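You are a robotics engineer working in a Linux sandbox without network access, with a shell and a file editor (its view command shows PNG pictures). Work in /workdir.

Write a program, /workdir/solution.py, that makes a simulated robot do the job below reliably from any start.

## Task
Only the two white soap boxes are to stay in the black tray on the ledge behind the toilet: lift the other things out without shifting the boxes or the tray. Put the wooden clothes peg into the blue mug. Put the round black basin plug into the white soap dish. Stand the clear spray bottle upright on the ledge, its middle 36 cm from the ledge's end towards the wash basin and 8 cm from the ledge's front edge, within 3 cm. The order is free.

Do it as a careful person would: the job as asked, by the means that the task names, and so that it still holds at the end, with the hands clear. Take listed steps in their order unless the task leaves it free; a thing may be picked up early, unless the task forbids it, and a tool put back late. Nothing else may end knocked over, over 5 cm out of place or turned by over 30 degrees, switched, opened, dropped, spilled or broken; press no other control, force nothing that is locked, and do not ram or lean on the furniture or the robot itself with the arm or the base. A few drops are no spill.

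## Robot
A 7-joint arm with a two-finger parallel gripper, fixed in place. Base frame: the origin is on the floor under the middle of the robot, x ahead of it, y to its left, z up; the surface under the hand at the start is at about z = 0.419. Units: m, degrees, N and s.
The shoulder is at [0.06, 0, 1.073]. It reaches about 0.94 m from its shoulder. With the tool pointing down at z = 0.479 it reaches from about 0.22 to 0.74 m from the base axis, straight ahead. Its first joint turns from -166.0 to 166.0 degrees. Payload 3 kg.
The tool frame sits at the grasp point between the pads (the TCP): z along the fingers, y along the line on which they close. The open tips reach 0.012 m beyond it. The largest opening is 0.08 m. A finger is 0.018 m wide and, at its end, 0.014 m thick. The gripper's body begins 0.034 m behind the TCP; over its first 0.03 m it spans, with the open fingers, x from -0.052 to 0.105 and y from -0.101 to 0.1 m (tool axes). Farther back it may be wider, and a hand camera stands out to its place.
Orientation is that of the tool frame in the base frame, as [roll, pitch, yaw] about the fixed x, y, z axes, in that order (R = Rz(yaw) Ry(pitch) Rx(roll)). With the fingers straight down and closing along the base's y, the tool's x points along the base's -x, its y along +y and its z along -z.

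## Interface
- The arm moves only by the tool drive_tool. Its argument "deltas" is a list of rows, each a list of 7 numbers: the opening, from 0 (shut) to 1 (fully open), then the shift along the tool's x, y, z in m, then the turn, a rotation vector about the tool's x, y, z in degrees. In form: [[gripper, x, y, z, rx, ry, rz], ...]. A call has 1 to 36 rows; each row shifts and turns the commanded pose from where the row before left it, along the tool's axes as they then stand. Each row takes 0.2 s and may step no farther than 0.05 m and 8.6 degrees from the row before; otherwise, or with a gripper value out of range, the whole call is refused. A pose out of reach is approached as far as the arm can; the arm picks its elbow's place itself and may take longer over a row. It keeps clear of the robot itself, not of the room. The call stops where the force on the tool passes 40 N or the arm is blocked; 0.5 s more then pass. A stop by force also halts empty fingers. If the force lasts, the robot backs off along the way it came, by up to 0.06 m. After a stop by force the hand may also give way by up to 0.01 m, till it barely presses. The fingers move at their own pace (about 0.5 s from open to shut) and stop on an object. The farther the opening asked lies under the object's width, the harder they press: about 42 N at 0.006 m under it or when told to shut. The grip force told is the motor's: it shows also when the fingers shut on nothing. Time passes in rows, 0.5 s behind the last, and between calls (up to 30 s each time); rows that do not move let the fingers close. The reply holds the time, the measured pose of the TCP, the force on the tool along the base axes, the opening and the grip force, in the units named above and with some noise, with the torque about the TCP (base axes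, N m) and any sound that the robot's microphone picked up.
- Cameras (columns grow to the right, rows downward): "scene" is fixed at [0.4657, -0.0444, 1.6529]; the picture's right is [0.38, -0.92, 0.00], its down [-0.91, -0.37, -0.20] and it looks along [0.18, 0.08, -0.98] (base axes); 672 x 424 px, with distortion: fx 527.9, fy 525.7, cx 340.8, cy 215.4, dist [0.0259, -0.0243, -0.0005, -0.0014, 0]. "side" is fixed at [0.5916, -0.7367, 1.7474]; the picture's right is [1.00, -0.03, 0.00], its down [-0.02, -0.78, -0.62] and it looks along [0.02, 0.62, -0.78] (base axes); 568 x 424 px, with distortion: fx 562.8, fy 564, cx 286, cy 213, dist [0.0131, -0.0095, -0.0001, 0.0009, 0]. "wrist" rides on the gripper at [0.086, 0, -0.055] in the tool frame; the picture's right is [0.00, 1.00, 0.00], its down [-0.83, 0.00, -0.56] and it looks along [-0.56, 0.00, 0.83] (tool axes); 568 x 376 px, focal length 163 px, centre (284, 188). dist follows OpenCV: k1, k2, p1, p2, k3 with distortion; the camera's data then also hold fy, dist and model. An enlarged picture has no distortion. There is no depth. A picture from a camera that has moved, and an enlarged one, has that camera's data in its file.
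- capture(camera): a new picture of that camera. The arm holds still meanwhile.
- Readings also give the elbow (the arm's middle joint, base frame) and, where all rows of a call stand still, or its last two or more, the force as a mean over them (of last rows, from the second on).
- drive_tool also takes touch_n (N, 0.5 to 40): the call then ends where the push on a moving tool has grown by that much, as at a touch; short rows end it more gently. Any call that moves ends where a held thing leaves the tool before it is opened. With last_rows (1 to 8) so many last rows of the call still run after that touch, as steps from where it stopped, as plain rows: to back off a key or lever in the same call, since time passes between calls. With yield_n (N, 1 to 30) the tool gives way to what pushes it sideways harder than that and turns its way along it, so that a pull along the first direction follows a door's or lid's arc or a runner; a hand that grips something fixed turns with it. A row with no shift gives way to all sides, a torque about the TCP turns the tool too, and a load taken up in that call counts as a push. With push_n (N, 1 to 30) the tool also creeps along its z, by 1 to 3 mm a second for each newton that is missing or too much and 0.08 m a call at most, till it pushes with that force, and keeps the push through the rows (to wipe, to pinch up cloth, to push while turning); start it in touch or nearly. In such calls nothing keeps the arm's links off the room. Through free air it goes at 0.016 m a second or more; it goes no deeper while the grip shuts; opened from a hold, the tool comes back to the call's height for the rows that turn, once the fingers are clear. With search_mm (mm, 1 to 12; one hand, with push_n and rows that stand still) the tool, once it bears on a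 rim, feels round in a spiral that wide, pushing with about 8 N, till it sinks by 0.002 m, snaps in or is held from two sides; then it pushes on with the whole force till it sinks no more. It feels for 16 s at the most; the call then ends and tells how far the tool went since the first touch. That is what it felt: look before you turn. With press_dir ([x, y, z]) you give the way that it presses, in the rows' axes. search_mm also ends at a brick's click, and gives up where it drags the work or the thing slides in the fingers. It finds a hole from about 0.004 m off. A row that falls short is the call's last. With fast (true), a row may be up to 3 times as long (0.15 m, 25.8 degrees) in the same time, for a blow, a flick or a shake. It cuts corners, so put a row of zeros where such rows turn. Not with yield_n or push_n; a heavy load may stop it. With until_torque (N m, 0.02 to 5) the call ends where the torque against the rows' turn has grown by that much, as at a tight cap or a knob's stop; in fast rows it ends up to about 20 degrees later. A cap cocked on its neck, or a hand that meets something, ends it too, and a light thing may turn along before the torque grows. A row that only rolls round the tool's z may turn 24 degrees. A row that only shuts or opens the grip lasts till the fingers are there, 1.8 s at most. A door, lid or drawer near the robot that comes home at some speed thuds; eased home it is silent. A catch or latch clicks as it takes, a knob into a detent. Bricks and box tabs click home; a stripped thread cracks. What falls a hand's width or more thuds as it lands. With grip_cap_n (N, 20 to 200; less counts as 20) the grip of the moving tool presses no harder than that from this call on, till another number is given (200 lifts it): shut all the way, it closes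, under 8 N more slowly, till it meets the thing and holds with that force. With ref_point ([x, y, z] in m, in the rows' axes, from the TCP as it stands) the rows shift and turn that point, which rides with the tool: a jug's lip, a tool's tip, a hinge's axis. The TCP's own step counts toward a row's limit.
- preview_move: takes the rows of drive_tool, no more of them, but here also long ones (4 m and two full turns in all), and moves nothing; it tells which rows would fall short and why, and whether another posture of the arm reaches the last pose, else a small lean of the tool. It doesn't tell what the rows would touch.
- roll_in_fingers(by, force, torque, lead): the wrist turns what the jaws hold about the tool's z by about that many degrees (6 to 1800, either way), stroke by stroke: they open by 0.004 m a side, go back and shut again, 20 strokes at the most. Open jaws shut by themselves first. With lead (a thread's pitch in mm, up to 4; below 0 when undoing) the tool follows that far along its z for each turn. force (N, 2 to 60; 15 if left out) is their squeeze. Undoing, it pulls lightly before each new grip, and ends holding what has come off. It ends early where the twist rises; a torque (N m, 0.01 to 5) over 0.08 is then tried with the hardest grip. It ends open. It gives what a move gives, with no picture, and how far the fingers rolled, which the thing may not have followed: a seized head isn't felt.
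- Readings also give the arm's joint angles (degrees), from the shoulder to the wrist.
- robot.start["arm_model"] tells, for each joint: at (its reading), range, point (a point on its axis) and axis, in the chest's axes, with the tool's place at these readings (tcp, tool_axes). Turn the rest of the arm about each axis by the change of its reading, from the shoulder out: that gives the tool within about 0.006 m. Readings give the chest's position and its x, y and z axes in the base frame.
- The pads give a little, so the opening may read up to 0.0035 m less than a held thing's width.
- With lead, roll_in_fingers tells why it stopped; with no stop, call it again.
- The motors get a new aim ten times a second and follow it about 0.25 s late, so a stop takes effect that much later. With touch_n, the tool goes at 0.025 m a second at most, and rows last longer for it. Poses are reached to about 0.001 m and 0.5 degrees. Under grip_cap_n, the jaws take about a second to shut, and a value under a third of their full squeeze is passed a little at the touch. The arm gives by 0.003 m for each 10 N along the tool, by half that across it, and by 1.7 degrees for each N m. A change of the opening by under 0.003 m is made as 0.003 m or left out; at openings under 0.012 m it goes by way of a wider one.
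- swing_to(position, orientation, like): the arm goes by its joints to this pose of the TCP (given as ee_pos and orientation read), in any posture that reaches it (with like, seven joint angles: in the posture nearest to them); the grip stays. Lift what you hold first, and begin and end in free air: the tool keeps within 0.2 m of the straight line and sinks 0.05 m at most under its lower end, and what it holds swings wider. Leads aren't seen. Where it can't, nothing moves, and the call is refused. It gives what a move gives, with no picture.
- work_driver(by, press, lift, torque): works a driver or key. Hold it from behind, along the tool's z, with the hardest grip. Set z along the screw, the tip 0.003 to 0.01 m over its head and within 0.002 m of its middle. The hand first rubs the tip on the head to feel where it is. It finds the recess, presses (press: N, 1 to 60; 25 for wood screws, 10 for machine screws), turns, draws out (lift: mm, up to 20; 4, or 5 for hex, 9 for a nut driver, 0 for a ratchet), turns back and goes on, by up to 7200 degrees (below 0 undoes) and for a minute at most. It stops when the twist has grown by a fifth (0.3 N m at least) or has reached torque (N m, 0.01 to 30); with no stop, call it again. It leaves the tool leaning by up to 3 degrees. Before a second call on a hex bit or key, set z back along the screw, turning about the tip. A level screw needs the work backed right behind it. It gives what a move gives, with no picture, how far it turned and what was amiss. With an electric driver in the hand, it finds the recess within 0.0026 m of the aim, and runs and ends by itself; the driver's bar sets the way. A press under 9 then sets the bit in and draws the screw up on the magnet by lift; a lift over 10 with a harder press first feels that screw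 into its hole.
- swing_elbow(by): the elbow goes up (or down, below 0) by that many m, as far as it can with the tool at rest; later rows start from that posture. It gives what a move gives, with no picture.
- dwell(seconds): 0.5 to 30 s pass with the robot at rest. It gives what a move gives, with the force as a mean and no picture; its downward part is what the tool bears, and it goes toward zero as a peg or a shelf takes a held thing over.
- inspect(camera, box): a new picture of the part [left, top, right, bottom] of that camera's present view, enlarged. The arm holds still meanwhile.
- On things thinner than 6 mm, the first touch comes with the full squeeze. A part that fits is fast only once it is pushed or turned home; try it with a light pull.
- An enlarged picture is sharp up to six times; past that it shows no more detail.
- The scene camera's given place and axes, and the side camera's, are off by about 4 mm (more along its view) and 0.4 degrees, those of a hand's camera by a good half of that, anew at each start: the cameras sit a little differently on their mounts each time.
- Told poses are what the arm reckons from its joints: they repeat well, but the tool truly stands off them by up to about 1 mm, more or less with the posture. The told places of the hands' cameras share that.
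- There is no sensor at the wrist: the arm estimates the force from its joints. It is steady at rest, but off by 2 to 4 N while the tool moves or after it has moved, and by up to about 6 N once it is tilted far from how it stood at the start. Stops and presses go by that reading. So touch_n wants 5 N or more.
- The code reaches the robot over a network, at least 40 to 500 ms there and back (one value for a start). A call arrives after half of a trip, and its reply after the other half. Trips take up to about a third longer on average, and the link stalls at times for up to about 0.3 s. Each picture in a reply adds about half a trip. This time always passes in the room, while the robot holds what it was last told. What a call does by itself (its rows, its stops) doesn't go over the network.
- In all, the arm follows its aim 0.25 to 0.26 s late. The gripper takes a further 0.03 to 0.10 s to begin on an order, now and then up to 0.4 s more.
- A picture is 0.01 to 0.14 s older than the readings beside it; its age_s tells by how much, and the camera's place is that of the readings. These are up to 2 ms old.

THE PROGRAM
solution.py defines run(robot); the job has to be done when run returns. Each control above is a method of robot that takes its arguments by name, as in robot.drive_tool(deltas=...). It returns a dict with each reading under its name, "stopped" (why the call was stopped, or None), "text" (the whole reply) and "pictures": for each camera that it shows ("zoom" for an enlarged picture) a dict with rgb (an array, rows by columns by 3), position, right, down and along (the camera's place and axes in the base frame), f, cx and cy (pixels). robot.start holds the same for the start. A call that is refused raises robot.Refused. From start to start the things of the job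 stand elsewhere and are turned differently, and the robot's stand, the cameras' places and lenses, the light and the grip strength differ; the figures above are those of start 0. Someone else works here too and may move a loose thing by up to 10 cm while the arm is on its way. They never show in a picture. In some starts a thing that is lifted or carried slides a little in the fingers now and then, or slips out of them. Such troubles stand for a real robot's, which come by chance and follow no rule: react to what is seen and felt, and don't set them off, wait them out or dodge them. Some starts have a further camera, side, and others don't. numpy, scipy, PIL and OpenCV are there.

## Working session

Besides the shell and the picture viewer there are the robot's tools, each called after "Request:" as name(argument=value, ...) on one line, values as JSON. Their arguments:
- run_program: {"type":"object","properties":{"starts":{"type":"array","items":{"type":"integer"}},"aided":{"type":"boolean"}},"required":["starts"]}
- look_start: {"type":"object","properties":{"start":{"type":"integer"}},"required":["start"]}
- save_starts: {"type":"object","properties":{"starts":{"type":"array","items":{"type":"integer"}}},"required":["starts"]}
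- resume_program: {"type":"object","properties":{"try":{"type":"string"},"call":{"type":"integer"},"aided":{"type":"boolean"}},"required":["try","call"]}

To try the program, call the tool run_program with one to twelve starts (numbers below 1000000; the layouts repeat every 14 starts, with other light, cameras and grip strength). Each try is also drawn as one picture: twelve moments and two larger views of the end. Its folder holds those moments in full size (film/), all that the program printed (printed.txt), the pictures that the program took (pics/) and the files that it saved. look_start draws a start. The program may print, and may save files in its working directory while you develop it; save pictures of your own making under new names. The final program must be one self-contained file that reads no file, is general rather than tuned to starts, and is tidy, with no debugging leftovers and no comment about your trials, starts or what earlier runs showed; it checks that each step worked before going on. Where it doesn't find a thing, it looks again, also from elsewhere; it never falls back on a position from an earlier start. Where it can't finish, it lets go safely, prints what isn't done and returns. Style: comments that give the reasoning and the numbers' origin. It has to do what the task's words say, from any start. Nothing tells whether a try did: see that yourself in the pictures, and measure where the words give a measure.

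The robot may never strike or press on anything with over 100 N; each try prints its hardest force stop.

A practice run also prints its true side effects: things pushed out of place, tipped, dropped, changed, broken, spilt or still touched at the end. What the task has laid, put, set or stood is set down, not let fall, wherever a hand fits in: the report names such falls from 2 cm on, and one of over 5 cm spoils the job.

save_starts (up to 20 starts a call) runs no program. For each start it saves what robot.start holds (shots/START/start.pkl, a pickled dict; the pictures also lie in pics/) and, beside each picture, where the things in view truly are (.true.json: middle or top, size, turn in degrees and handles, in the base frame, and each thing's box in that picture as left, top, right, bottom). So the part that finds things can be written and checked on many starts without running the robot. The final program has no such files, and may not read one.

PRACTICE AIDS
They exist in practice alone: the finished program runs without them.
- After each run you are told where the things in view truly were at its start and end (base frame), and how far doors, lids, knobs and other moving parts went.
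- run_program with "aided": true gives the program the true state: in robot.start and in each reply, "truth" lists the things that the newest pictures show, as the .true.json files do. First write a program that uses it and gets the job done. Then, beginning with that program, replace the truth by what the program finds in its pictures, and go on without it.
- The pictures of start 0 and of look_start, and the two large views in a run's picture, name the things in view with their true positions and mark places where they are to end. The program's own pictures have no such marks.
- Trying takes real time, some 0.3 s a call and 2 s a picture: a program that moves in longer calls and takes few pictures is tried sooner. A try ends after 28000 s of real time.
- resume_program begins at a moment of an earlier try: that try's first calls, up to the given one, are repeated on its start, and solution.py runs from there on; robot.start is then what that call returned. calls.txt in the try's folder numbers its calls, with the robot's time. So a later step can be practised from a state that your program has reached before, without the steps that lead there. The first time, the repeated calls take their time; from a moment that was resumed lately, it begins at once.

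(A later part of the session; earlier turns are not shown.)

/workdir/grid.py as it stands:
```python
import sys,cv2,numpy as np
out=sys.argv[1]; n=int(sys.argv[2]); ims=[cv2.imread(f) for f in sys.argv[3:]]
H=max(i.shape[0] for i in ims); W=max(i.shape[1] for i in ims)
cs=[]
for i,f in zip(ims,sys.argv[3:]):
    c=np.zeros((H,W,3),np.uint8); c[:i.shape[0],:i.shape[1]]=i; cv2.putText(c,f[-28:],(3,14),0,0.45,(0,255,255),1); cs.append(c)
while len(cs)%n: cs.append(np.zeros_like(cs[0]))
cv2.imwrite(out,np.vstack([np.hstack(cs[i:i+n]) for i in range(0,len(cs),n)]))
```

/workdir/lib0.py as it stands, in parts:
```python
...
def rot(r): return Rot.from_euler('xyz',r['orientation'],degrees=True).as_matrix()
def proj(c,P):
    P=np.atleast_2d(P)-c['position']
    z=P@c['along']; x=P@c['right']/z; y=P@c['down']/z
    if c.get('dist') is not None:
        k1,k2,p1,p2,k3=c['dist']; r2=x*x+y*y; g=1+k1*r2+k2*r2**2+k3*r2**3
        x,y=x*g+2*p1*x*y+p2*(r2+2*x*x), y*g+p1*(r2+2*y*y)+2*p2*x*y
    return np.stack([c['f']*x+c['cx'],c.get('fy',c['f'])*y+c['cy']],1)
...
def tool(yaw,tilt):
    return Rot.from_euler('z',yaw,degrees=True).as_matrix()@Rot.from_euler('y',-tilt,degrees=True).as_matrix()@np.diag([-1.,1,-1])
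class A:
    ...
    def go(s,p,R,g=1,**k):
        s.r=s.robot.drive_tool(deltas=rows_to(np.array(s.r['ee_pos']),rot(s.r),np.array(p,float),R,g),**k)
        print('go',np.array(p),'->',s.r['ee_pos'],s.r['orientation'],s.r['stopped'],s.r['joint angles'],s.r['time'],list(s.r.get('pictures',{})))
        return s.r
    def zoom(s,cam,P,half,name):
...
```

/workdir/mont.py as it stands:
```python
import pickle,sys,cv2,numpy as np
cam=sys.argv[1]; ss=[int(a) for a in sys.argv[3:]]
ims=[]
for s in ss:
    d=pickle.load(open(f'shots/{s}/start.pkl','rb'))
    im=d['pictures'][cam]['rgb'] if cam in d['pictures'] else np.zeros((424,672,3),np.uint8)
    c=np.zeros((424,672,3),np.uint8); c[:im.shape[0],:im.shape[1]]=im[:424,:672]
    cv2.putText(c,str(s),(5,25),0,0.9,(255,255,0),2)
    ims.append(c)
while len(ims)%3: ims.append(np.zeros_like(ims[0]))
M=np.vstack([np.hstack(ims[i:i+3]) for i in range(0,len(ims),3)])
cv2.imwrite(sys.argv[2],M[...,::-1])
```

View /workdir/v/a.png

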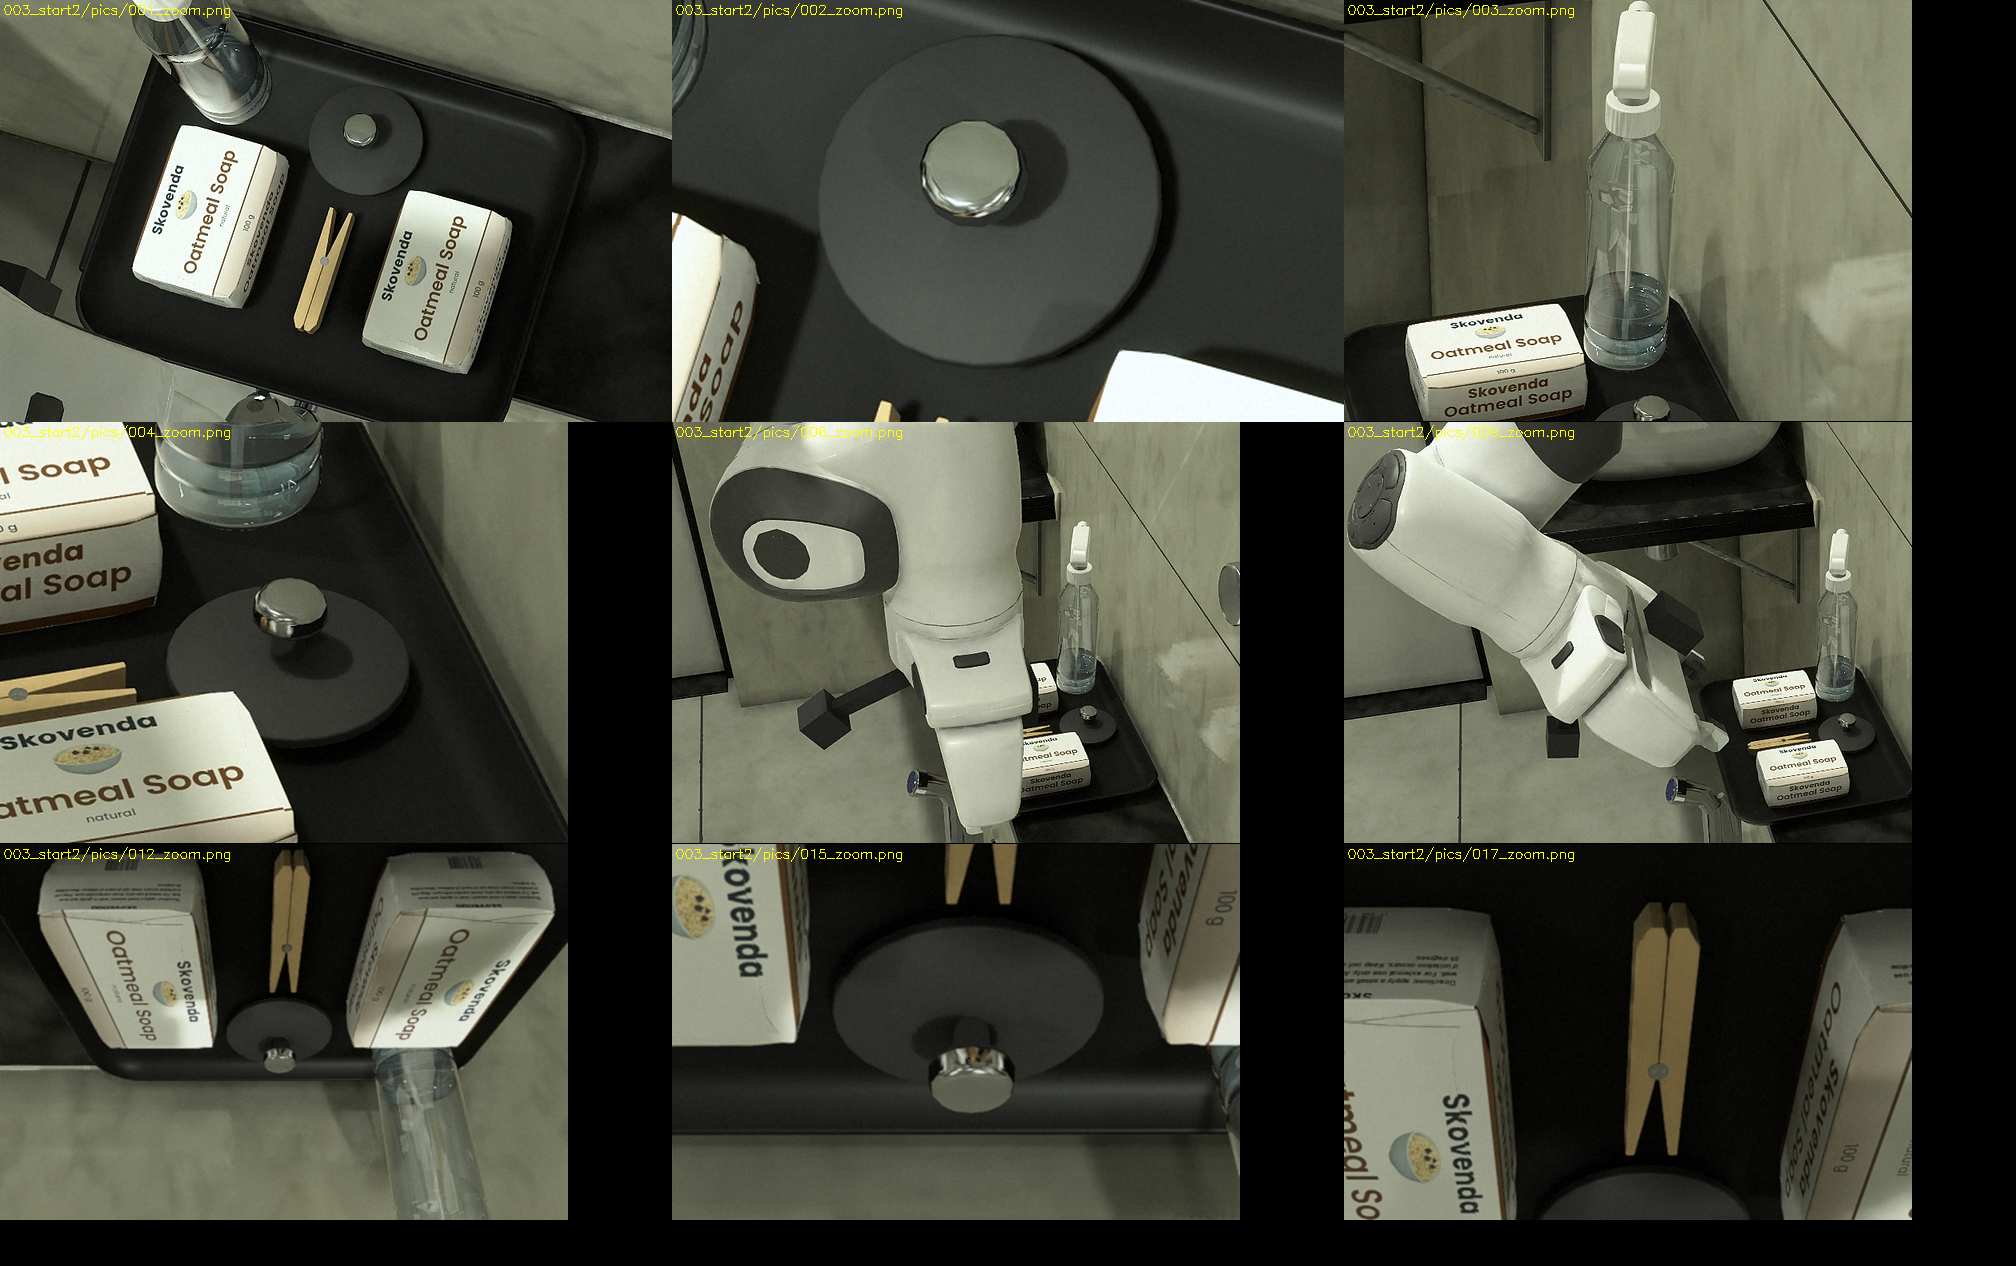

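```bash
cd /workdir
cat lib0.py > solution.py; cat >> solution.py <<'E'
def run(robot):
    a=A(robot)
    c=robot.start['pictures']['scene']['position']
    def shot(name):
        r=a.r; P=np.array(r['ee_pos'])-0.07*rot(r)[:,2]
        a.zoom('scene',P,190,name); a.zoom('side',P,150,name+'s')
        pickle.dump((np.array(r['ee_pos']),rot(r),r['joint angles']),open(name+'_pose.pkl','wb'))
    p=np.array([0.57,-0.04,1.12])
    a.go([0.55,0.1,1.12],tool(0,45))
    R=tool(0,90)
    a.go(p,R); shot('h0')
    Rz=lambda d: Rot.from_euler('z',d,degrees=True).as_matrix()
    a.go(p,R@Rz(90)); shot('h90')
    a.go(p,R); a.go(p,R@Rz(-90)); shot('h270')
    a.go(p,R@Rz(-178)); shot('h180')
    a.go(p,R@Rz(-178),0.3); a.go(p,R@Rz(-178),0.3); shot('h180c')
    a.zoom('wrist',p,150,'wf')
E
```

```text
(no output)
```

Request:
run_program(starts=[2], aided=true)

```text
start 2: the program ran to its end; ended at 16 s after 20 calls; force stops 0; side effects: none; picture: runs/004_start2/film.png
truly, at the start (base frame, m): clothes peg middle [0.665, 0.211, 0.598], turned 0.0 degrees; mug middle [0.728, -0.209, 0.636], turned 0.0 degrees; plain spray bottle middle [0.755, 0.3, 0.675], turned -110.0 degrees; toilet ledge top [0.713, -0.11, 0.589], turned -90.0 degrees; basin plug middle [0.745, 0.215, 0.608], turned -90.0 degrees; soap dish middle [0.7, -0.109, 0.601], turned 0.0 degrees; plain spray head middle [0.757, 0.305, 0.699], turned -110.0 degrees; plain spray trigger middle [0.764, 0.323, 0.767], turned to -0.0 degrees (shut 0.0, open 22.0); soap box middle [0.675, 0.282, 0.61], turned 0.0 degrees; beige jaw middle [0.661, 0.219, 0.598], turned to -0.0 degrees (shut 0.0, open 16.0); soap box middle [0.675, 0.148, 0.61], turned 0.0 degrees; tray middle [0.692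, 0.217, 0.597], turned -90.0 degrees; flush button middle [0.735, -0.14, 0.998], slid to -0.0 (shut 0.0, open 0.012)
truly, at the end (base frame, m): clothes peg middle [0.665, 0.211, 0.598], turned 0.0 degrees; mug middle [0.728, -0.209, 0.636], turned 0.0 degrees; plain spray bottle middle [0.755, 0.3, 0.675], turned -110.0 degrees; toilet ledge top [0.713, -0.11, 0.589], turned -90.0 degrees; basin plug middle [0.745, 0.215, 0.608], turned -90.0 degrees; soap dish middle [0.7, -0.109, 0.601], turned 0.0 degrees; flush button middle [0.735, -0.14, 0.998], slid to -0.0 (shut 0.0, open 0.012)
truly, parts that move: plain spray trigger turns from 0 (shut) to 22 (open) degrees: -0 at the start, -0 to -0 on the way, -0 at the end; beige jaw turns from 0 (shut) to 16 (open) degrees: -0 at the start, -0 to -0 on the way, -0 at the end; flush button slides from 0 (shut) to 12 (open) mm: -0 at the start, -0 to -0 on the way, -0 at the end
 8.9 []
go [ 0.57 -0.04  1.12] -> [0.5693, -0.0362, 1.1188] [109.9, 81.0, 109.6] None [-72.0, -58.3, 70.4, 154.6, 163.8, 48.5, -106.6] 9.9 []
h270 [150, 168, 530, 424] (422, 672, 3) {'position': array([ 0.4967, -0.0369,  1.6578]), 'right': array([ 0.2792, -0.9602,  0.    ]), 'down': array([-0.9485, -0.2757, -0.1559]), 'along': array([ 0.1497,  0.0435, -0.9878]), 'f': 936.2, 'cx': 336.8, 'cy': 78.2, 'age_s': 0.054} None
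h270s [35, 0, 335, 129] (421, 568, 3) {'position': array([ 0.4653, -0.6369,  1.3411]), 'right': array([ 0.97  , -0.2431,  0.    ]), 'down': array([-0.1557, -0.6211, -0.7681]), 'along': array([ 0.1867,  0.745 , -0.6403]), 'f': 1005.6, 'cx': 475.0, 'cy': 403.7, 'age_s': 0.026} None
go [ 0.57 -0.04  1.12] -> [0.5688, -0.0391, 1.1188] [92.2, -5.6, 91.2] None [-69.2, -50.5, 66.1, 154.9, 163.5, 49.5, -27.9] 13.3 []
h180 [155, 170, 535, 424] (422, 672, 3) {'position': array([ 0.4967, -0.0369,  1.6578]), 'right': array([ 0.2792, -0.9602,  0.    ]), 'down': array([-0.9485, -0.2757, -0.1559]), 'along': array([ 0.1497,  0.0435, -0.9878]), 'f': 943.5, 'cx': 328.5, 'cy': 75.6, 'age_s': 0.055} None
h180s [35, 0, 335, 131] (421, 568, 3) {'position': array([ 0.4653, -0.6369,  1.3411]), 'right': array([ 0.97  , -0.2431,  0.    ]), 'down': array([-0.1557, -0.6211, -0.7681]), 'along': array([ 0.1867,  0.745 , -0.6403]), 'f': 1005.6, 'cx': 475.0, 'cy': 403.7, 'age_s': 0.027} None
go [ 0.57 -0.04  1.12] -> [0.5692, -0.04, 1.1189] [91.9, -18.6, 91.2] None [-68.2, -48.0, 64.6, 154.9, 163.4, 49.7, -17.6] 14.8 []
go [ 0.57 -0.04  1.12] -> [0.5691, -0.0402, 1.119] [91.9, -28.5, 90.7] None [-67.3, -46.6, 63.7, 154.8, 163.8, 49.2, -9.4] 15.8 []
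h180c [156, 170, 536, 424] (422, 672, 3) {'position': array([ 0.4967, -0.0369,  1.6578]), 'right': array([ 0.2792, -0.9602,  0.    ]), 'down': array([-0.9485, -0.2757, -0.1559]), 'along': array([ 0.1497,  0.0435, -0.9878]), 'f': 943.5, 'cx': 326.9, 'cy': 75.6, 'age_s': 0.043} None
h180cs [35, 0, 335, 132] (421, 568, 3) {'position': array([ 0.4653, -0.6369,  1.3411]), 'right': array([ 0.97  , -0.2431,  0.    ]), 'down': array([-0.1557, -0.6211, -0.7681]), 'along': array([ 0.1867,  0.745 , -0.6403]), 'f': 1005.6, 'cx': 475.0, 'cy': 403.7, 'age_s': 0.048} None
wf [135, 151, 435, 361] (376, 568, 3) {'position': array([0.5133, 0.0346, 1.1622]), 'right': array([ 0.0397, -0.4759,  0.8787]), 'down': array([-0.5529, -0.7429, -0.3774]), 'along': array([ 0.8324, -0.4708, -0.2926]), 'f': 291.2, 'cx': 282.2, 'cy': 66.2, 'age_s': 0.034} None
```

```bash
cd /workdir; grep ^go runs/004_start2/printed.txt | cut -c1-220; P=runs/004_start2/pics; python3 grid.py v/a.png 3 $P/*_zoom.png
```

```text
go [0.55 0.1  1.12] -> [0.549, 0.1001, 1.1194] [179.7, 45.1, -179.9] None [4.6, -23.9, 3.3, 152.9, -33.5, 7.4, 39.6] 2.0 []
go [ 0.57 -0.04  1.12] -> [0.5682, -0.0303, 1.1213] [-175.2, 86.8, -175.5] None [-72.5, -63.4, 72.2, 154.7, 163.8, 48.1, -110.0] 6.1 []
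go [ 0.57 -0.04  1.12] -> [0.569, -0.0336, 1.1196] [98.5, 69.0, 98.3] None [-73.7, -64.3, 72.8, 155.1, 163.7, 50.2, -88.1] 7.8 []
go [ 0.57 -0.04  1.12] -> [0.569, -0.0349, 1.1194] [99.4, 71.3, 99.0] None [-72.9, -61.5, 71.7, 155.0, 163.8, 49.4, -93.3] 8.9 []
go [ 0.57 -0.04  1.12] -> [0.5693, -0.0362, 1.1188] [109.9, 81.0, 109.6] None [-72.0, -58.3, 70.4, 154.6, 163.8, 48.5, -106.6] 9.9 []
go [ 0.57 -0.04  1.12] -> [0.5688, -0.0391, 1.1188] [92.2, -5.6, 91.2] None [-69.2, -50.5, 66.1, 154.9, 163.5, 49.5, -27.9] 13.3 []
go [ 0.57 -0.04  1.12] -> [0.5692, -0.04, 1.1189] [91.9, -18.6, 91.2] None [-68.2, -48.0, 64.6, 154.9, 163.4, 49.7, -17.6] 14.8 []
go [ 0.57 -0.04  1.12] -> [0.5691, -0.0402, 1.119] [91.9, -28.5, 90.7] None [-67.3, -46.6, 63.7, 154.8, 163.8, 49.2, -9.4] 15.8 []
```

View /workdir/v/a.png

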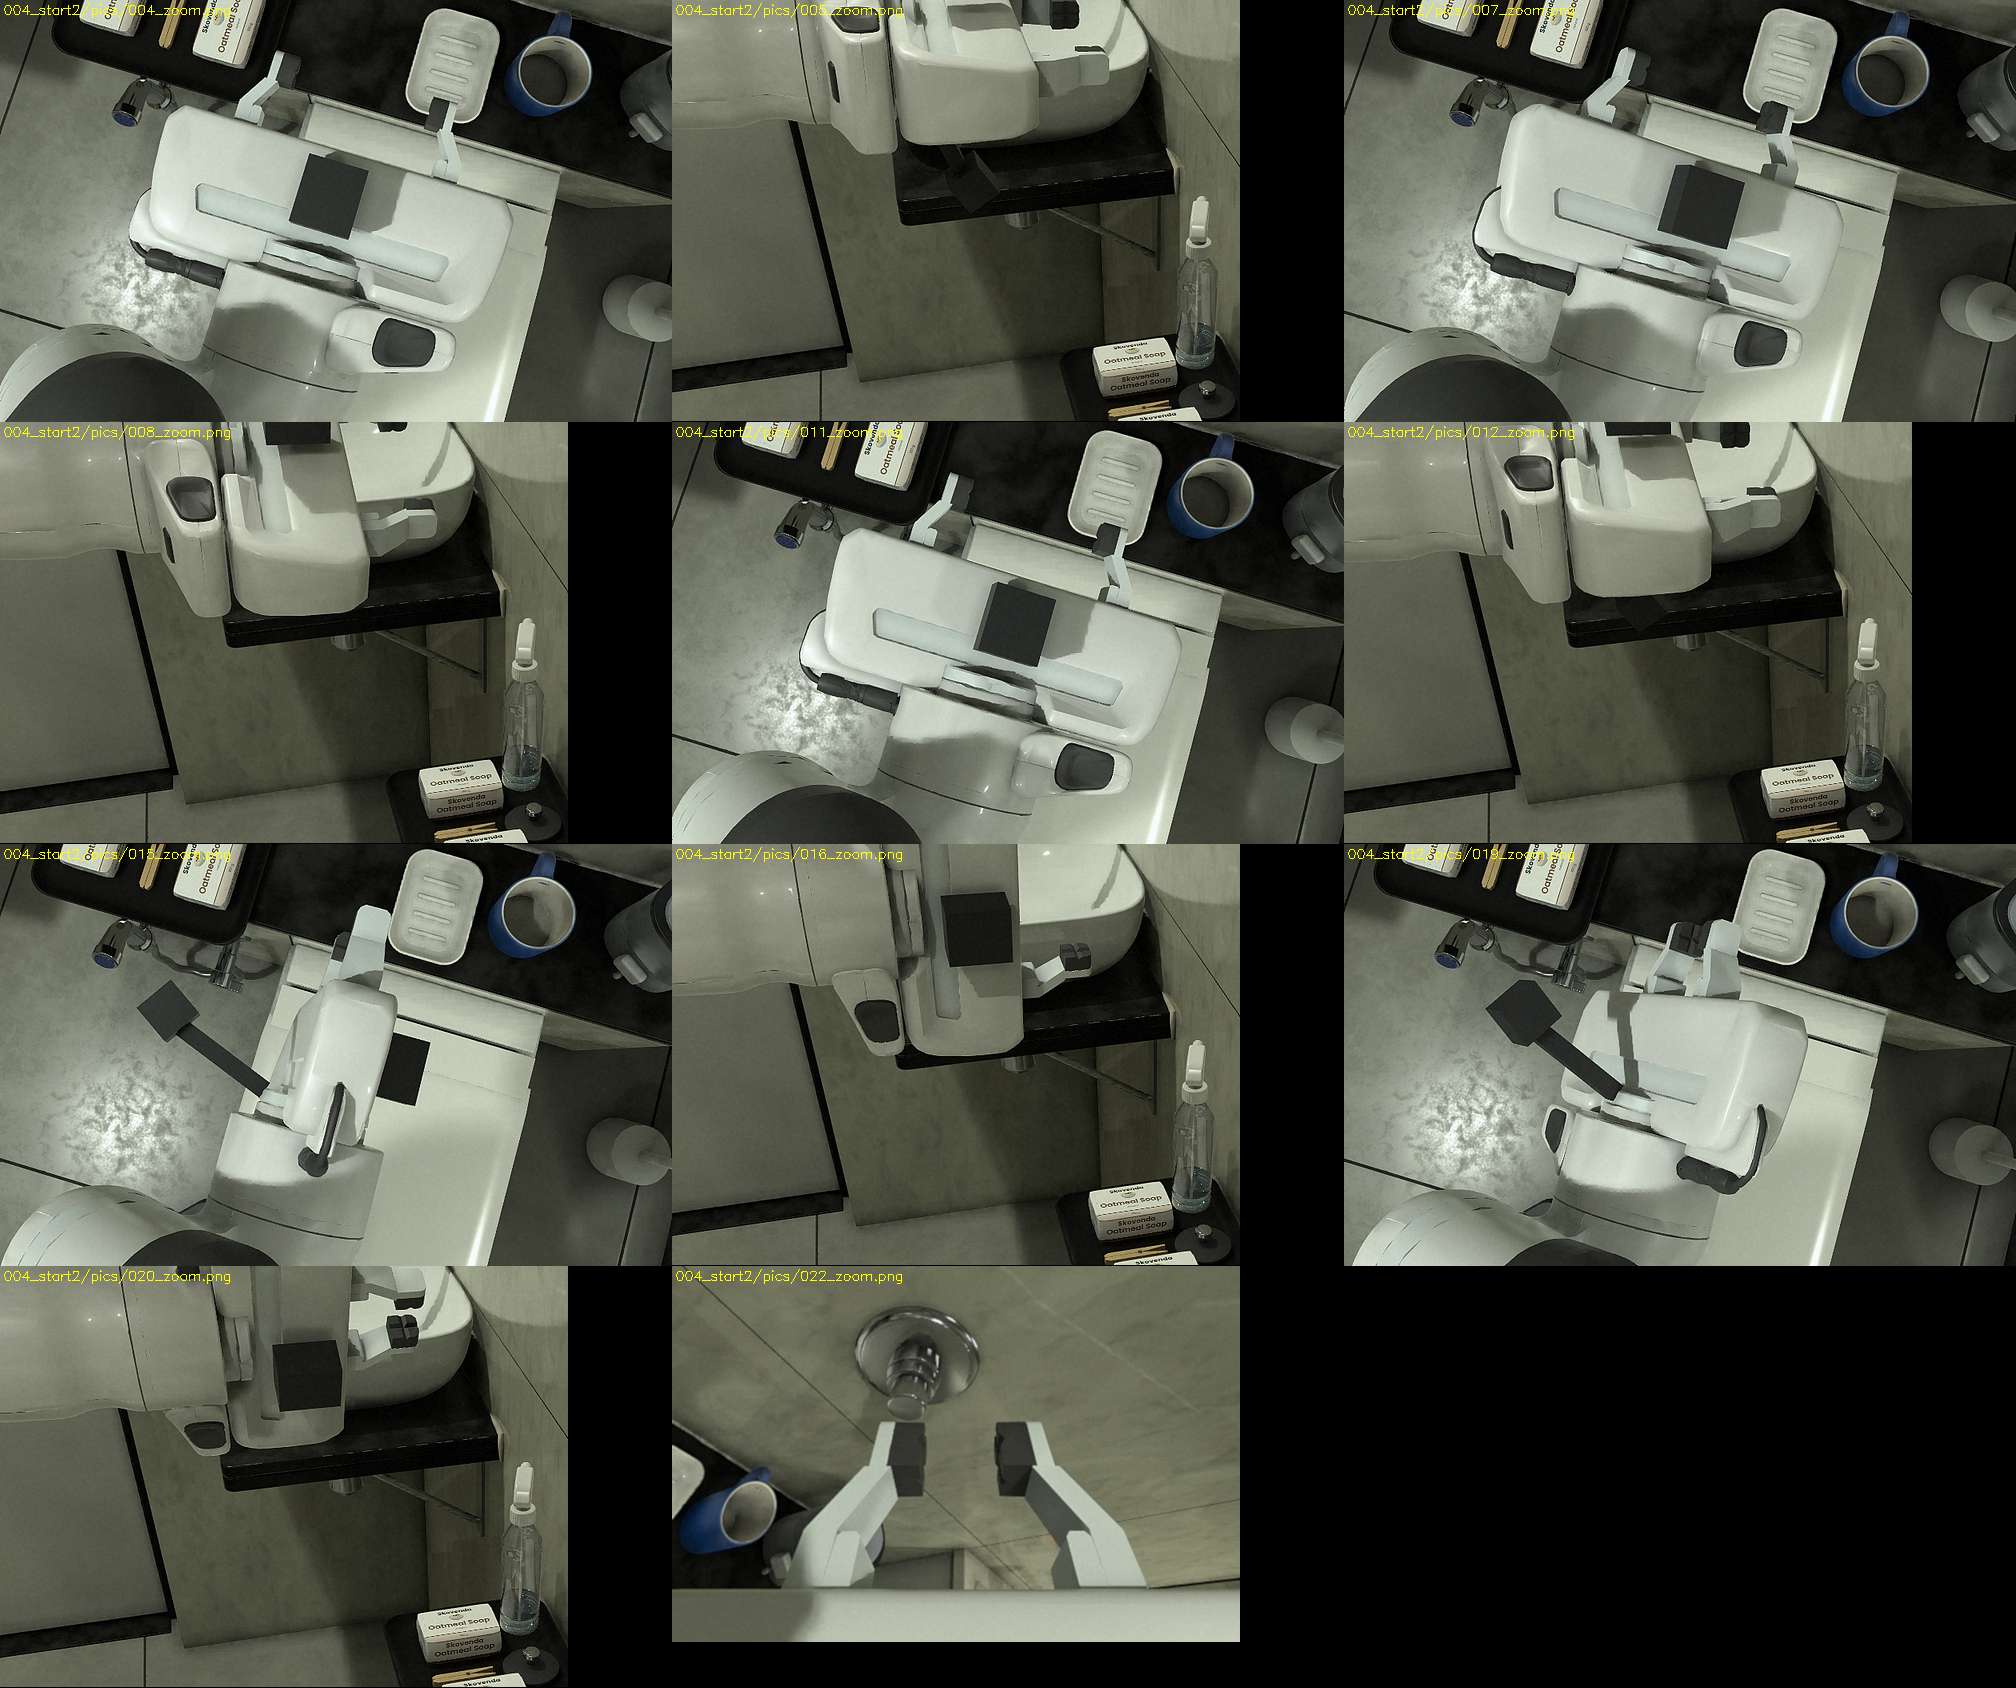

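```bash
cd /workdir; cat > rect.py <<'E'
from lib0 import *
def rect(c,O,A,B,ar,br,res,grid=0.01):
    a=np.arange(ar[0],ar[1],res); b=np.arange(br[0],br[1],res)
    P=O+a[None,:,None]*A+b[:,None,None]*B
    uv=proj(c,P.reshape(-1,3)).reshape(len(b),len(a),2).astype(np.float32)
    im=cv2.remap(c['rgb'],uv[...,0],uv[...,1],cv2.INTER_CUBIC)[...,::-1].copy()
    if grid:
      ov=im.copy()
      for g in np.arange(np.ceil(ar[0]/grid),ar[1]/grid):
        x=int(round((g*grid-ar[0])/res)); cv2.line(ov,(x,0),(x,len(b)),(0,0,255) if g==0 else (0,255,255),1)
        if g%2==0: cv2.putText(im,'%d'%(g*grid*1000),(x-10,12),0,0.4,(255,0,255),1)
      for g in np.arange(np.ceil(br[0]/grid),br[1]/grid):
        y=int(round((g*grid-br[0])/res)); cv2.line(ov,(0,y),(len(a),y),(0,0,255) if g==0 else (0,255,255),1)
        if g%2==0: cv2.putText(im,'%d'%(g*grid*1000),(0,y+4),0,0.4,(255,0,255),1)
      im=cv2.addWeighted(im,.75,ov,.25,0)
    return im
if __name__=='__main__':
    d='runs/004_start2/'
    c=pickle.load(open(d+'h0.pkl','rb')); p,R,_=pickle.load(open(d+'h0_pose.pkl','rb'))
    print(R.T@(c['position']-p))
    a=rect(c,p,R[:,1],R[:,2],(-.13,.13),(-.2,.03),0.0003)
    c=pickle.load(open(d+'h180.pkl','rb')); p,R,_=pickle.load(open(d+'h180_pose.pkl','rb'))
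    print(R.T@(c['position']-p))
    b=rect(c,p,R[:,0],R[:,2],(-.1,.13),(-.2,.03),0.0003)
    cv2.imwrite('v/a.png',np.hstack([a,b]))
E
python3 rect.py
```

```text
[-0.5317 -0.0095 -0.1012]
[ 0.0563  0.5329 -0.0926]
```

View /workdir/v/a.png

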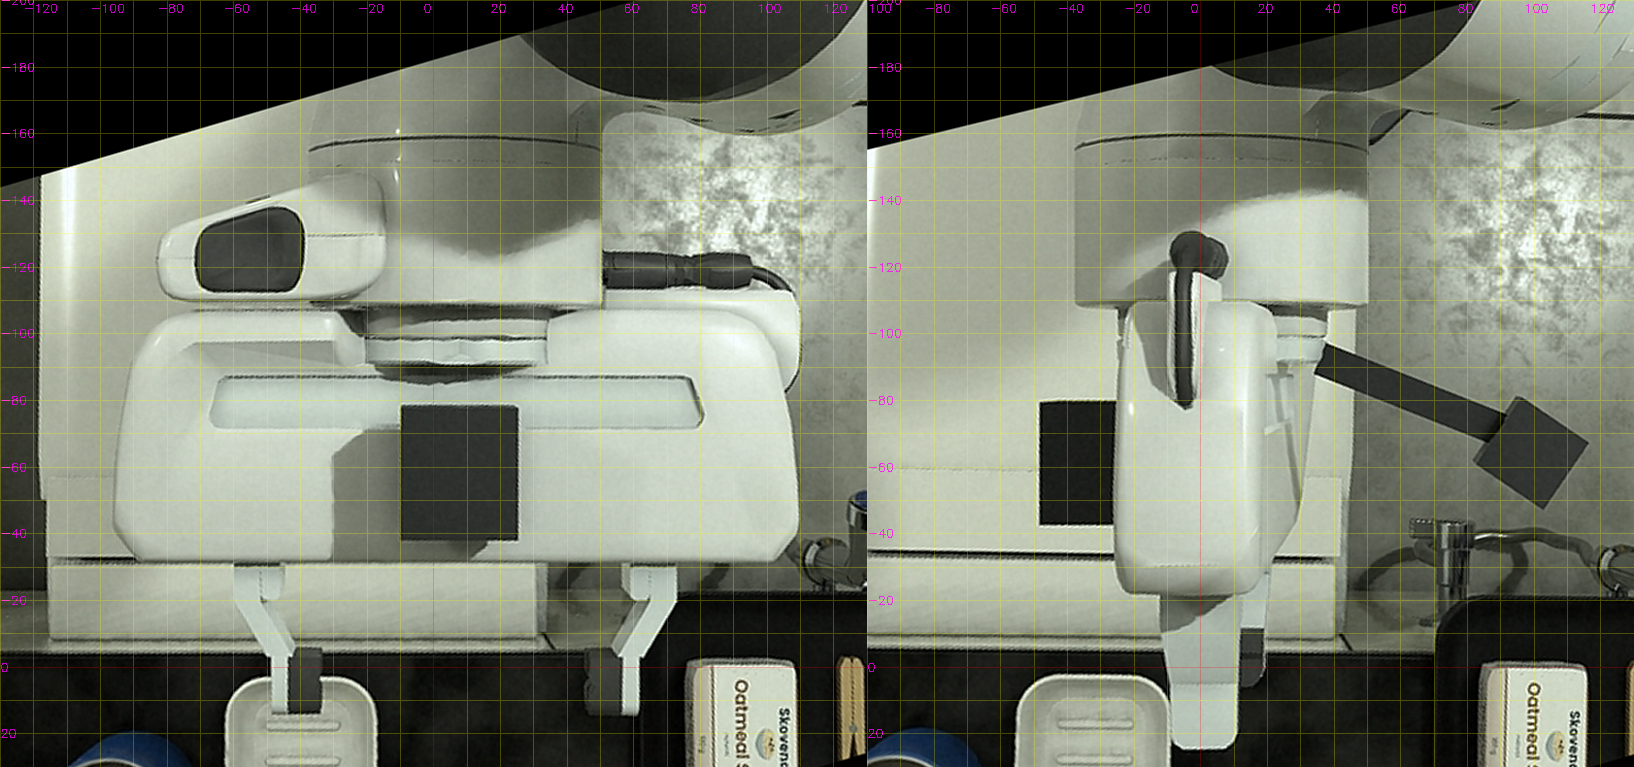

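```bash
cd /workdir
cat lib0.py > solution.py; cat >> solution.py <<'E'
def run(robot):
    a=A(robot)
    a.zoom('side',[0.755,0.3,0.70],75,'bottle')
    a.zoom('side',[0.755,0.3,0.765],35,'head')
    a.zoom('side',[0.75,-0.14,1.0],70,'flush')
    a.zoom('side',[0.71,-0.25,0.66],110,'mug')
    a.go([0.50,0.2,0.9],tool(0,20))
    a.zoom('scene',[0.71,-0.12,0.6],70,'dish')
    a.zoom('scene',[0.71,-0.33,0.66],80,'disp')
    a.go([0.60,0.3,0.78],tool(0,40))
    a.zoom('wrist',[0.755,0.3,0.70],110,'wb')
    a.go([0.62,0.215,0.70],tool(0,35))
    a.zoom('wrist',[0.745,0.215,0.61],45,'wp')
    a.go([0.58,-0.15,0.74],tool(0,30))
    a.zoom('wrist',[0.70,-0.2,0.66],170,'wm')
E
```

```text
(no output)
```

Request:
run_program(starts=[14], aided=true)

```text
start 14: the program ran to its end; ended at 8 s after 16 calls; force stops 0; side effects: none; picture: runs/005_start14/film.png
truly, at the start (base frame, m): clothes peg middle [0.665, 0.211, 0.598], turned 0.0 degrees; mug middle [0.728, -0.199, 0.636], turned 0.0 degrees; plain spray bottle middle [0.755, 0.3, 0.675], turned -110.0 degrees; toilet ledge top [0.714, -0.11, 0.589], turned -90.0 degrees; basin plug middle [0.745, 0.215, 0.608], turned -90.0 degrees; soap dish middle [0.7, -0.099, 0.601], turned 0.0 degrees; plain spray head middle [0.757, 0.306, 0.699], turned -110.0 degrees; plain spray trigger middle [0.764, 0.324, 0.767], turned to -0.0 degrees (shut 0.0, open 22.0); soap box middle [0.675, 0.282, 0.61], turned 0.0 degrees; beige jaw middle [0.661, 0.219, 0.598], turned to -0.0 degrees (shut 0.0, open 16.0)
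truly, at the end (base frame, m): clothes peg middle [0.665, 0.211, 0.598], turned 0.0 degrees; mug middle [0.728, -0.199, 0.636], turned 0.0 degrees; plain spray bottle middle [0.755, 0.3, 0.675], turned -110.0 degrees; toilet ledge top [0.714, -0.11, 0.589], turned -90.0 degrees; basin plug middle [0.745, 0.215, 0.608], turned -90.0 degrees; soap dish middle [0.7, -0.099, 0.601], turned 0.0 degrees; soap box middle [0.675, 0.148, 0.61], turned 0.0 degrees; beige jaw middle [0.661, 0.219, 0.598], turned to -0.0 degrees (shut 0.0, open 16.0); tray middle [0.692, 0.217, 0.597], turned -90.0 degrees; soap box middle [0.675, 0.282, 0.61], turned 0.0 degrees; plain spray head middle [0.757, 0.306, 0.699], turned -110.0 degrees; plain spray trigger middle [0.764, 0.324, 0.767], turned to -0.0 degrees (shut 0.0, open 22.0); hand spray trigger middle [0.61, 0.252, 0.465], turned to -0.0 degrees (shut 0.0, open 10.0); hand spray middle [0.568, 0.252, 0.445], turned -90.0 degrees; flush button middle [0.735, -0.14, 0.998], slid to -0.0 (shut 0.0, open 0.012); dispenser key middle [0.688, -0.318, 0.639], slid to -0.0 (shut 0.0, open 0.008)
truly, parts that move: plain spray trigger turns from 0 (shut) to 22 (open) degrees: -0 at the start, -0 to -0 on the way, -0 at the end; beige jaw turns from 0 (shut) to 16 (open) degrees: -0 at the start, -0 to -0 on the way, -0 at the end; flush button slides from 0 (shut) to 12 (open) mm: -0 at the start, -0 to -0 on the way, -0 at the end; hand spray trigger turns from 0 (shut) to 10 (open) degrees: -0 at the start, -0 to -0 on the way, -0 at the end; angle valve knob turns from 0 (shut) to 90 (open) degrees: 90 at the start, 90 to 90 on the way, 90 at the end; dispenser key slides from 0 (shut) to 8 (open) mm: -0 at the start, -0 to -0 on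 the way, -0 at the end
': 1029.9, 'cy': -311.4, 'age_s': 0.069} None
flush [225, 51, 365, 149] (421, 568, 3) {'position': array([0.1874, 1.0274, 1.4064]), 'right': array([-0.8932, -0.4496,  0.    ]), 'down': array([-0.2161,  0.4293, -0.877 ]), 'along': array([ 0.3943, -0.7833, -0.4806]), 'f': 2284.6, 'cx': 247.5, 'cy': 667.8, 'age_s': 0.086} None
mug [214, 133, 434, 287] (421, 568, 3) {'position': array([0.1874, 1.0274, 1.4064]), 'right': array([-0.8932, -0.4496,  0.    ]), 'down': array([-0.2161,  0.4293, -0.877 ]), 'along': array([ 0.3943, -0.7833, -0.4806]), 'f': 1454.8, 'cx': 185.9, 'cy': 218.2, 'age_s': 0.093} None
go [0.5 0.2 0.9] -> [0.5005, 0.1995, 0.9004] [-180.0, 20.0, -179.8] None [33.4, 3.5, -12.3, 149.7, -37.7, 10.3, 57.2] 2.2 []
dish [328, 138, 468, 236] (422, 672, 3) {'position': array([0.3487, 0.0927, 1.6429]), 'right': array([-0.256 , -0.9667,  0.    ]), 'down': array([-0.9173,  0.2429, -0.3155]), 'along': array([ 0.305 , -0.0808, -0.9489]), 'f': 2448.9, 'cx': 90.3, 'cy': 333.5, 'age_s': 0.081} None
disp [428, 93, 588, 205] (422, 672, 3) {'position': array([0.3487, 0.0927, 1.6429]), 'right': array([-0.256 , -0.9667,  0.    ]), 'down': array([-0.9173,  0.2429, -0.3155]), 'along': array([ 0.305 , -0.0808, -0.9489]), 'f': 2144.1, 'cx': -291.9, 'cy': 461.3, 'age_s': 0.078} None
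go [0.6  0.3  0.78] -> [0.5994, 0.3001, 0.7795] [-180.0, 39.9, 180.0] None [80.8, 61.5, -58.8, 120.3, -52.3, -21.5, 109.8] 4.8 []
wb [173, 114, 393, 268] (376, 568, 3) {'position': array([0.498 , 0.3007, 0.7672]), 'right': array([0.0018, 1.    , 0.0004]), 'down': array([ 0.2717, -0.0009,  0.9624]), 'along': array([ 0.9624, -0.0017, -0.2717]), 'f': 397.1, 'cx': 286.4, 'cy': 180.7, 'age_s': 0.044} None
go [0.62  0.215 0.7  ] -> [0.6205, 0.2145, 0.7001] [179.9, 35.2, 179.9] None [64.1, 67.1, -47.5, 119.2, -35.4, -28.7, 86.8] 6.2 []
wp [239, 156, 329, 219] (376, 568, 3) {'position': array([0.5183, 0.2148, 0.6958]), 'right': array([0.0043, 1.    , 0.0004]), 'down': array([ 0.3509, -0.0019,  0.9364]), 'along': array([ 0.9364, -0.0039, -0.3509]), 'f': 970.6, 'cx': 284.0, 'cy': 191.0, 'age_s': 0.039} None
go [ 0.58 -0.15  0.74] -> [0.6051, 0.0781, 0.7168] [-179.9, 33.2, 180.0] None [24.6, 48.4, -15.0, 133.8, -2.6, -33.2, 20.4] 8.2 []
wm [0, 87, 232, 325] (376, 568, 3) {'position': array([0.5027, 0.0788, 0.7161]), 'right': array([ 0.0024,  1.    , -0.0014]), 'down': array([0.3836, 0.0004, 0.9235]), 'along': array([ 0.9235, -0.0028, -0.3836]), 'f': 256.9, 'cx': 448.7, 'cy': 159.6, 'age_s': 0.051} None
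```

```bash
cd /workdir; cat > m1.py <<'E'
from rect import *
def vert(c,P,ar,br,res):
    d=np.array(P)-c['position']; d[2]=0; d/=np.linalg.norm(d)
    return rect(c,np.array(P),np.array([d[1],-d[0],0]),np.array([0,0,-1.]),ar,br,res)
L=lambda d,n:pickle.load(open(f'runs/{d}/{n}.pkl','rb'))
a='005_start14'; b='003_start2'
ims=[vert(L(a,'wb'),[.755,.3,.593],(-.06,.06),(-.22,.02),.0004),
 vert(L(b,'bottle'),[.755,.3,.593],(-.06,.06),(-.22,.02),.0004),
 vert(L(a,'bottle'),[.755,.3,.593],(-.06,.06),(-.22,.02),.0004),
 vert(L(a,'wp'),[.745,.215,.593],(-.04,.04),(-.06,.03),.00015),
 vert(L(a,'flush'),[.755,-.14,.998],(-.09,.09),(-.12,.12),.0004),]
ims=[i[:599] for i in ims]
top=np.hstack(ims)
X=np.array([1.,0,0]);Y=np.array([0,1.,0])
ims=[rect(L(a,'dish'),np.array([.7,-.099,.613]),-Y,-X,(-.08,.17),(-.1,.1),.0004),
 rect(L(a,'disp'),np.array([.713,-.35,.775]),-Y,-X,(-.1,.1),(-.1,.1),.0004),
 cv2.resize(L(a,'mug')['rgb'][...,::-1],(675,500))]
bot=np.hstack([i[:499] for i in ims])
W=max(top.shape[1],bot.shape[1])
pad=lambda i:np.pad(i,((0,0),(0,W-i.shape[1]),(0,0)))
cv2.imwrite('v/a.png',np.vstack([pad(top),pad(bot)]))
E
python3 m1.py
```

```text
(no output)
```

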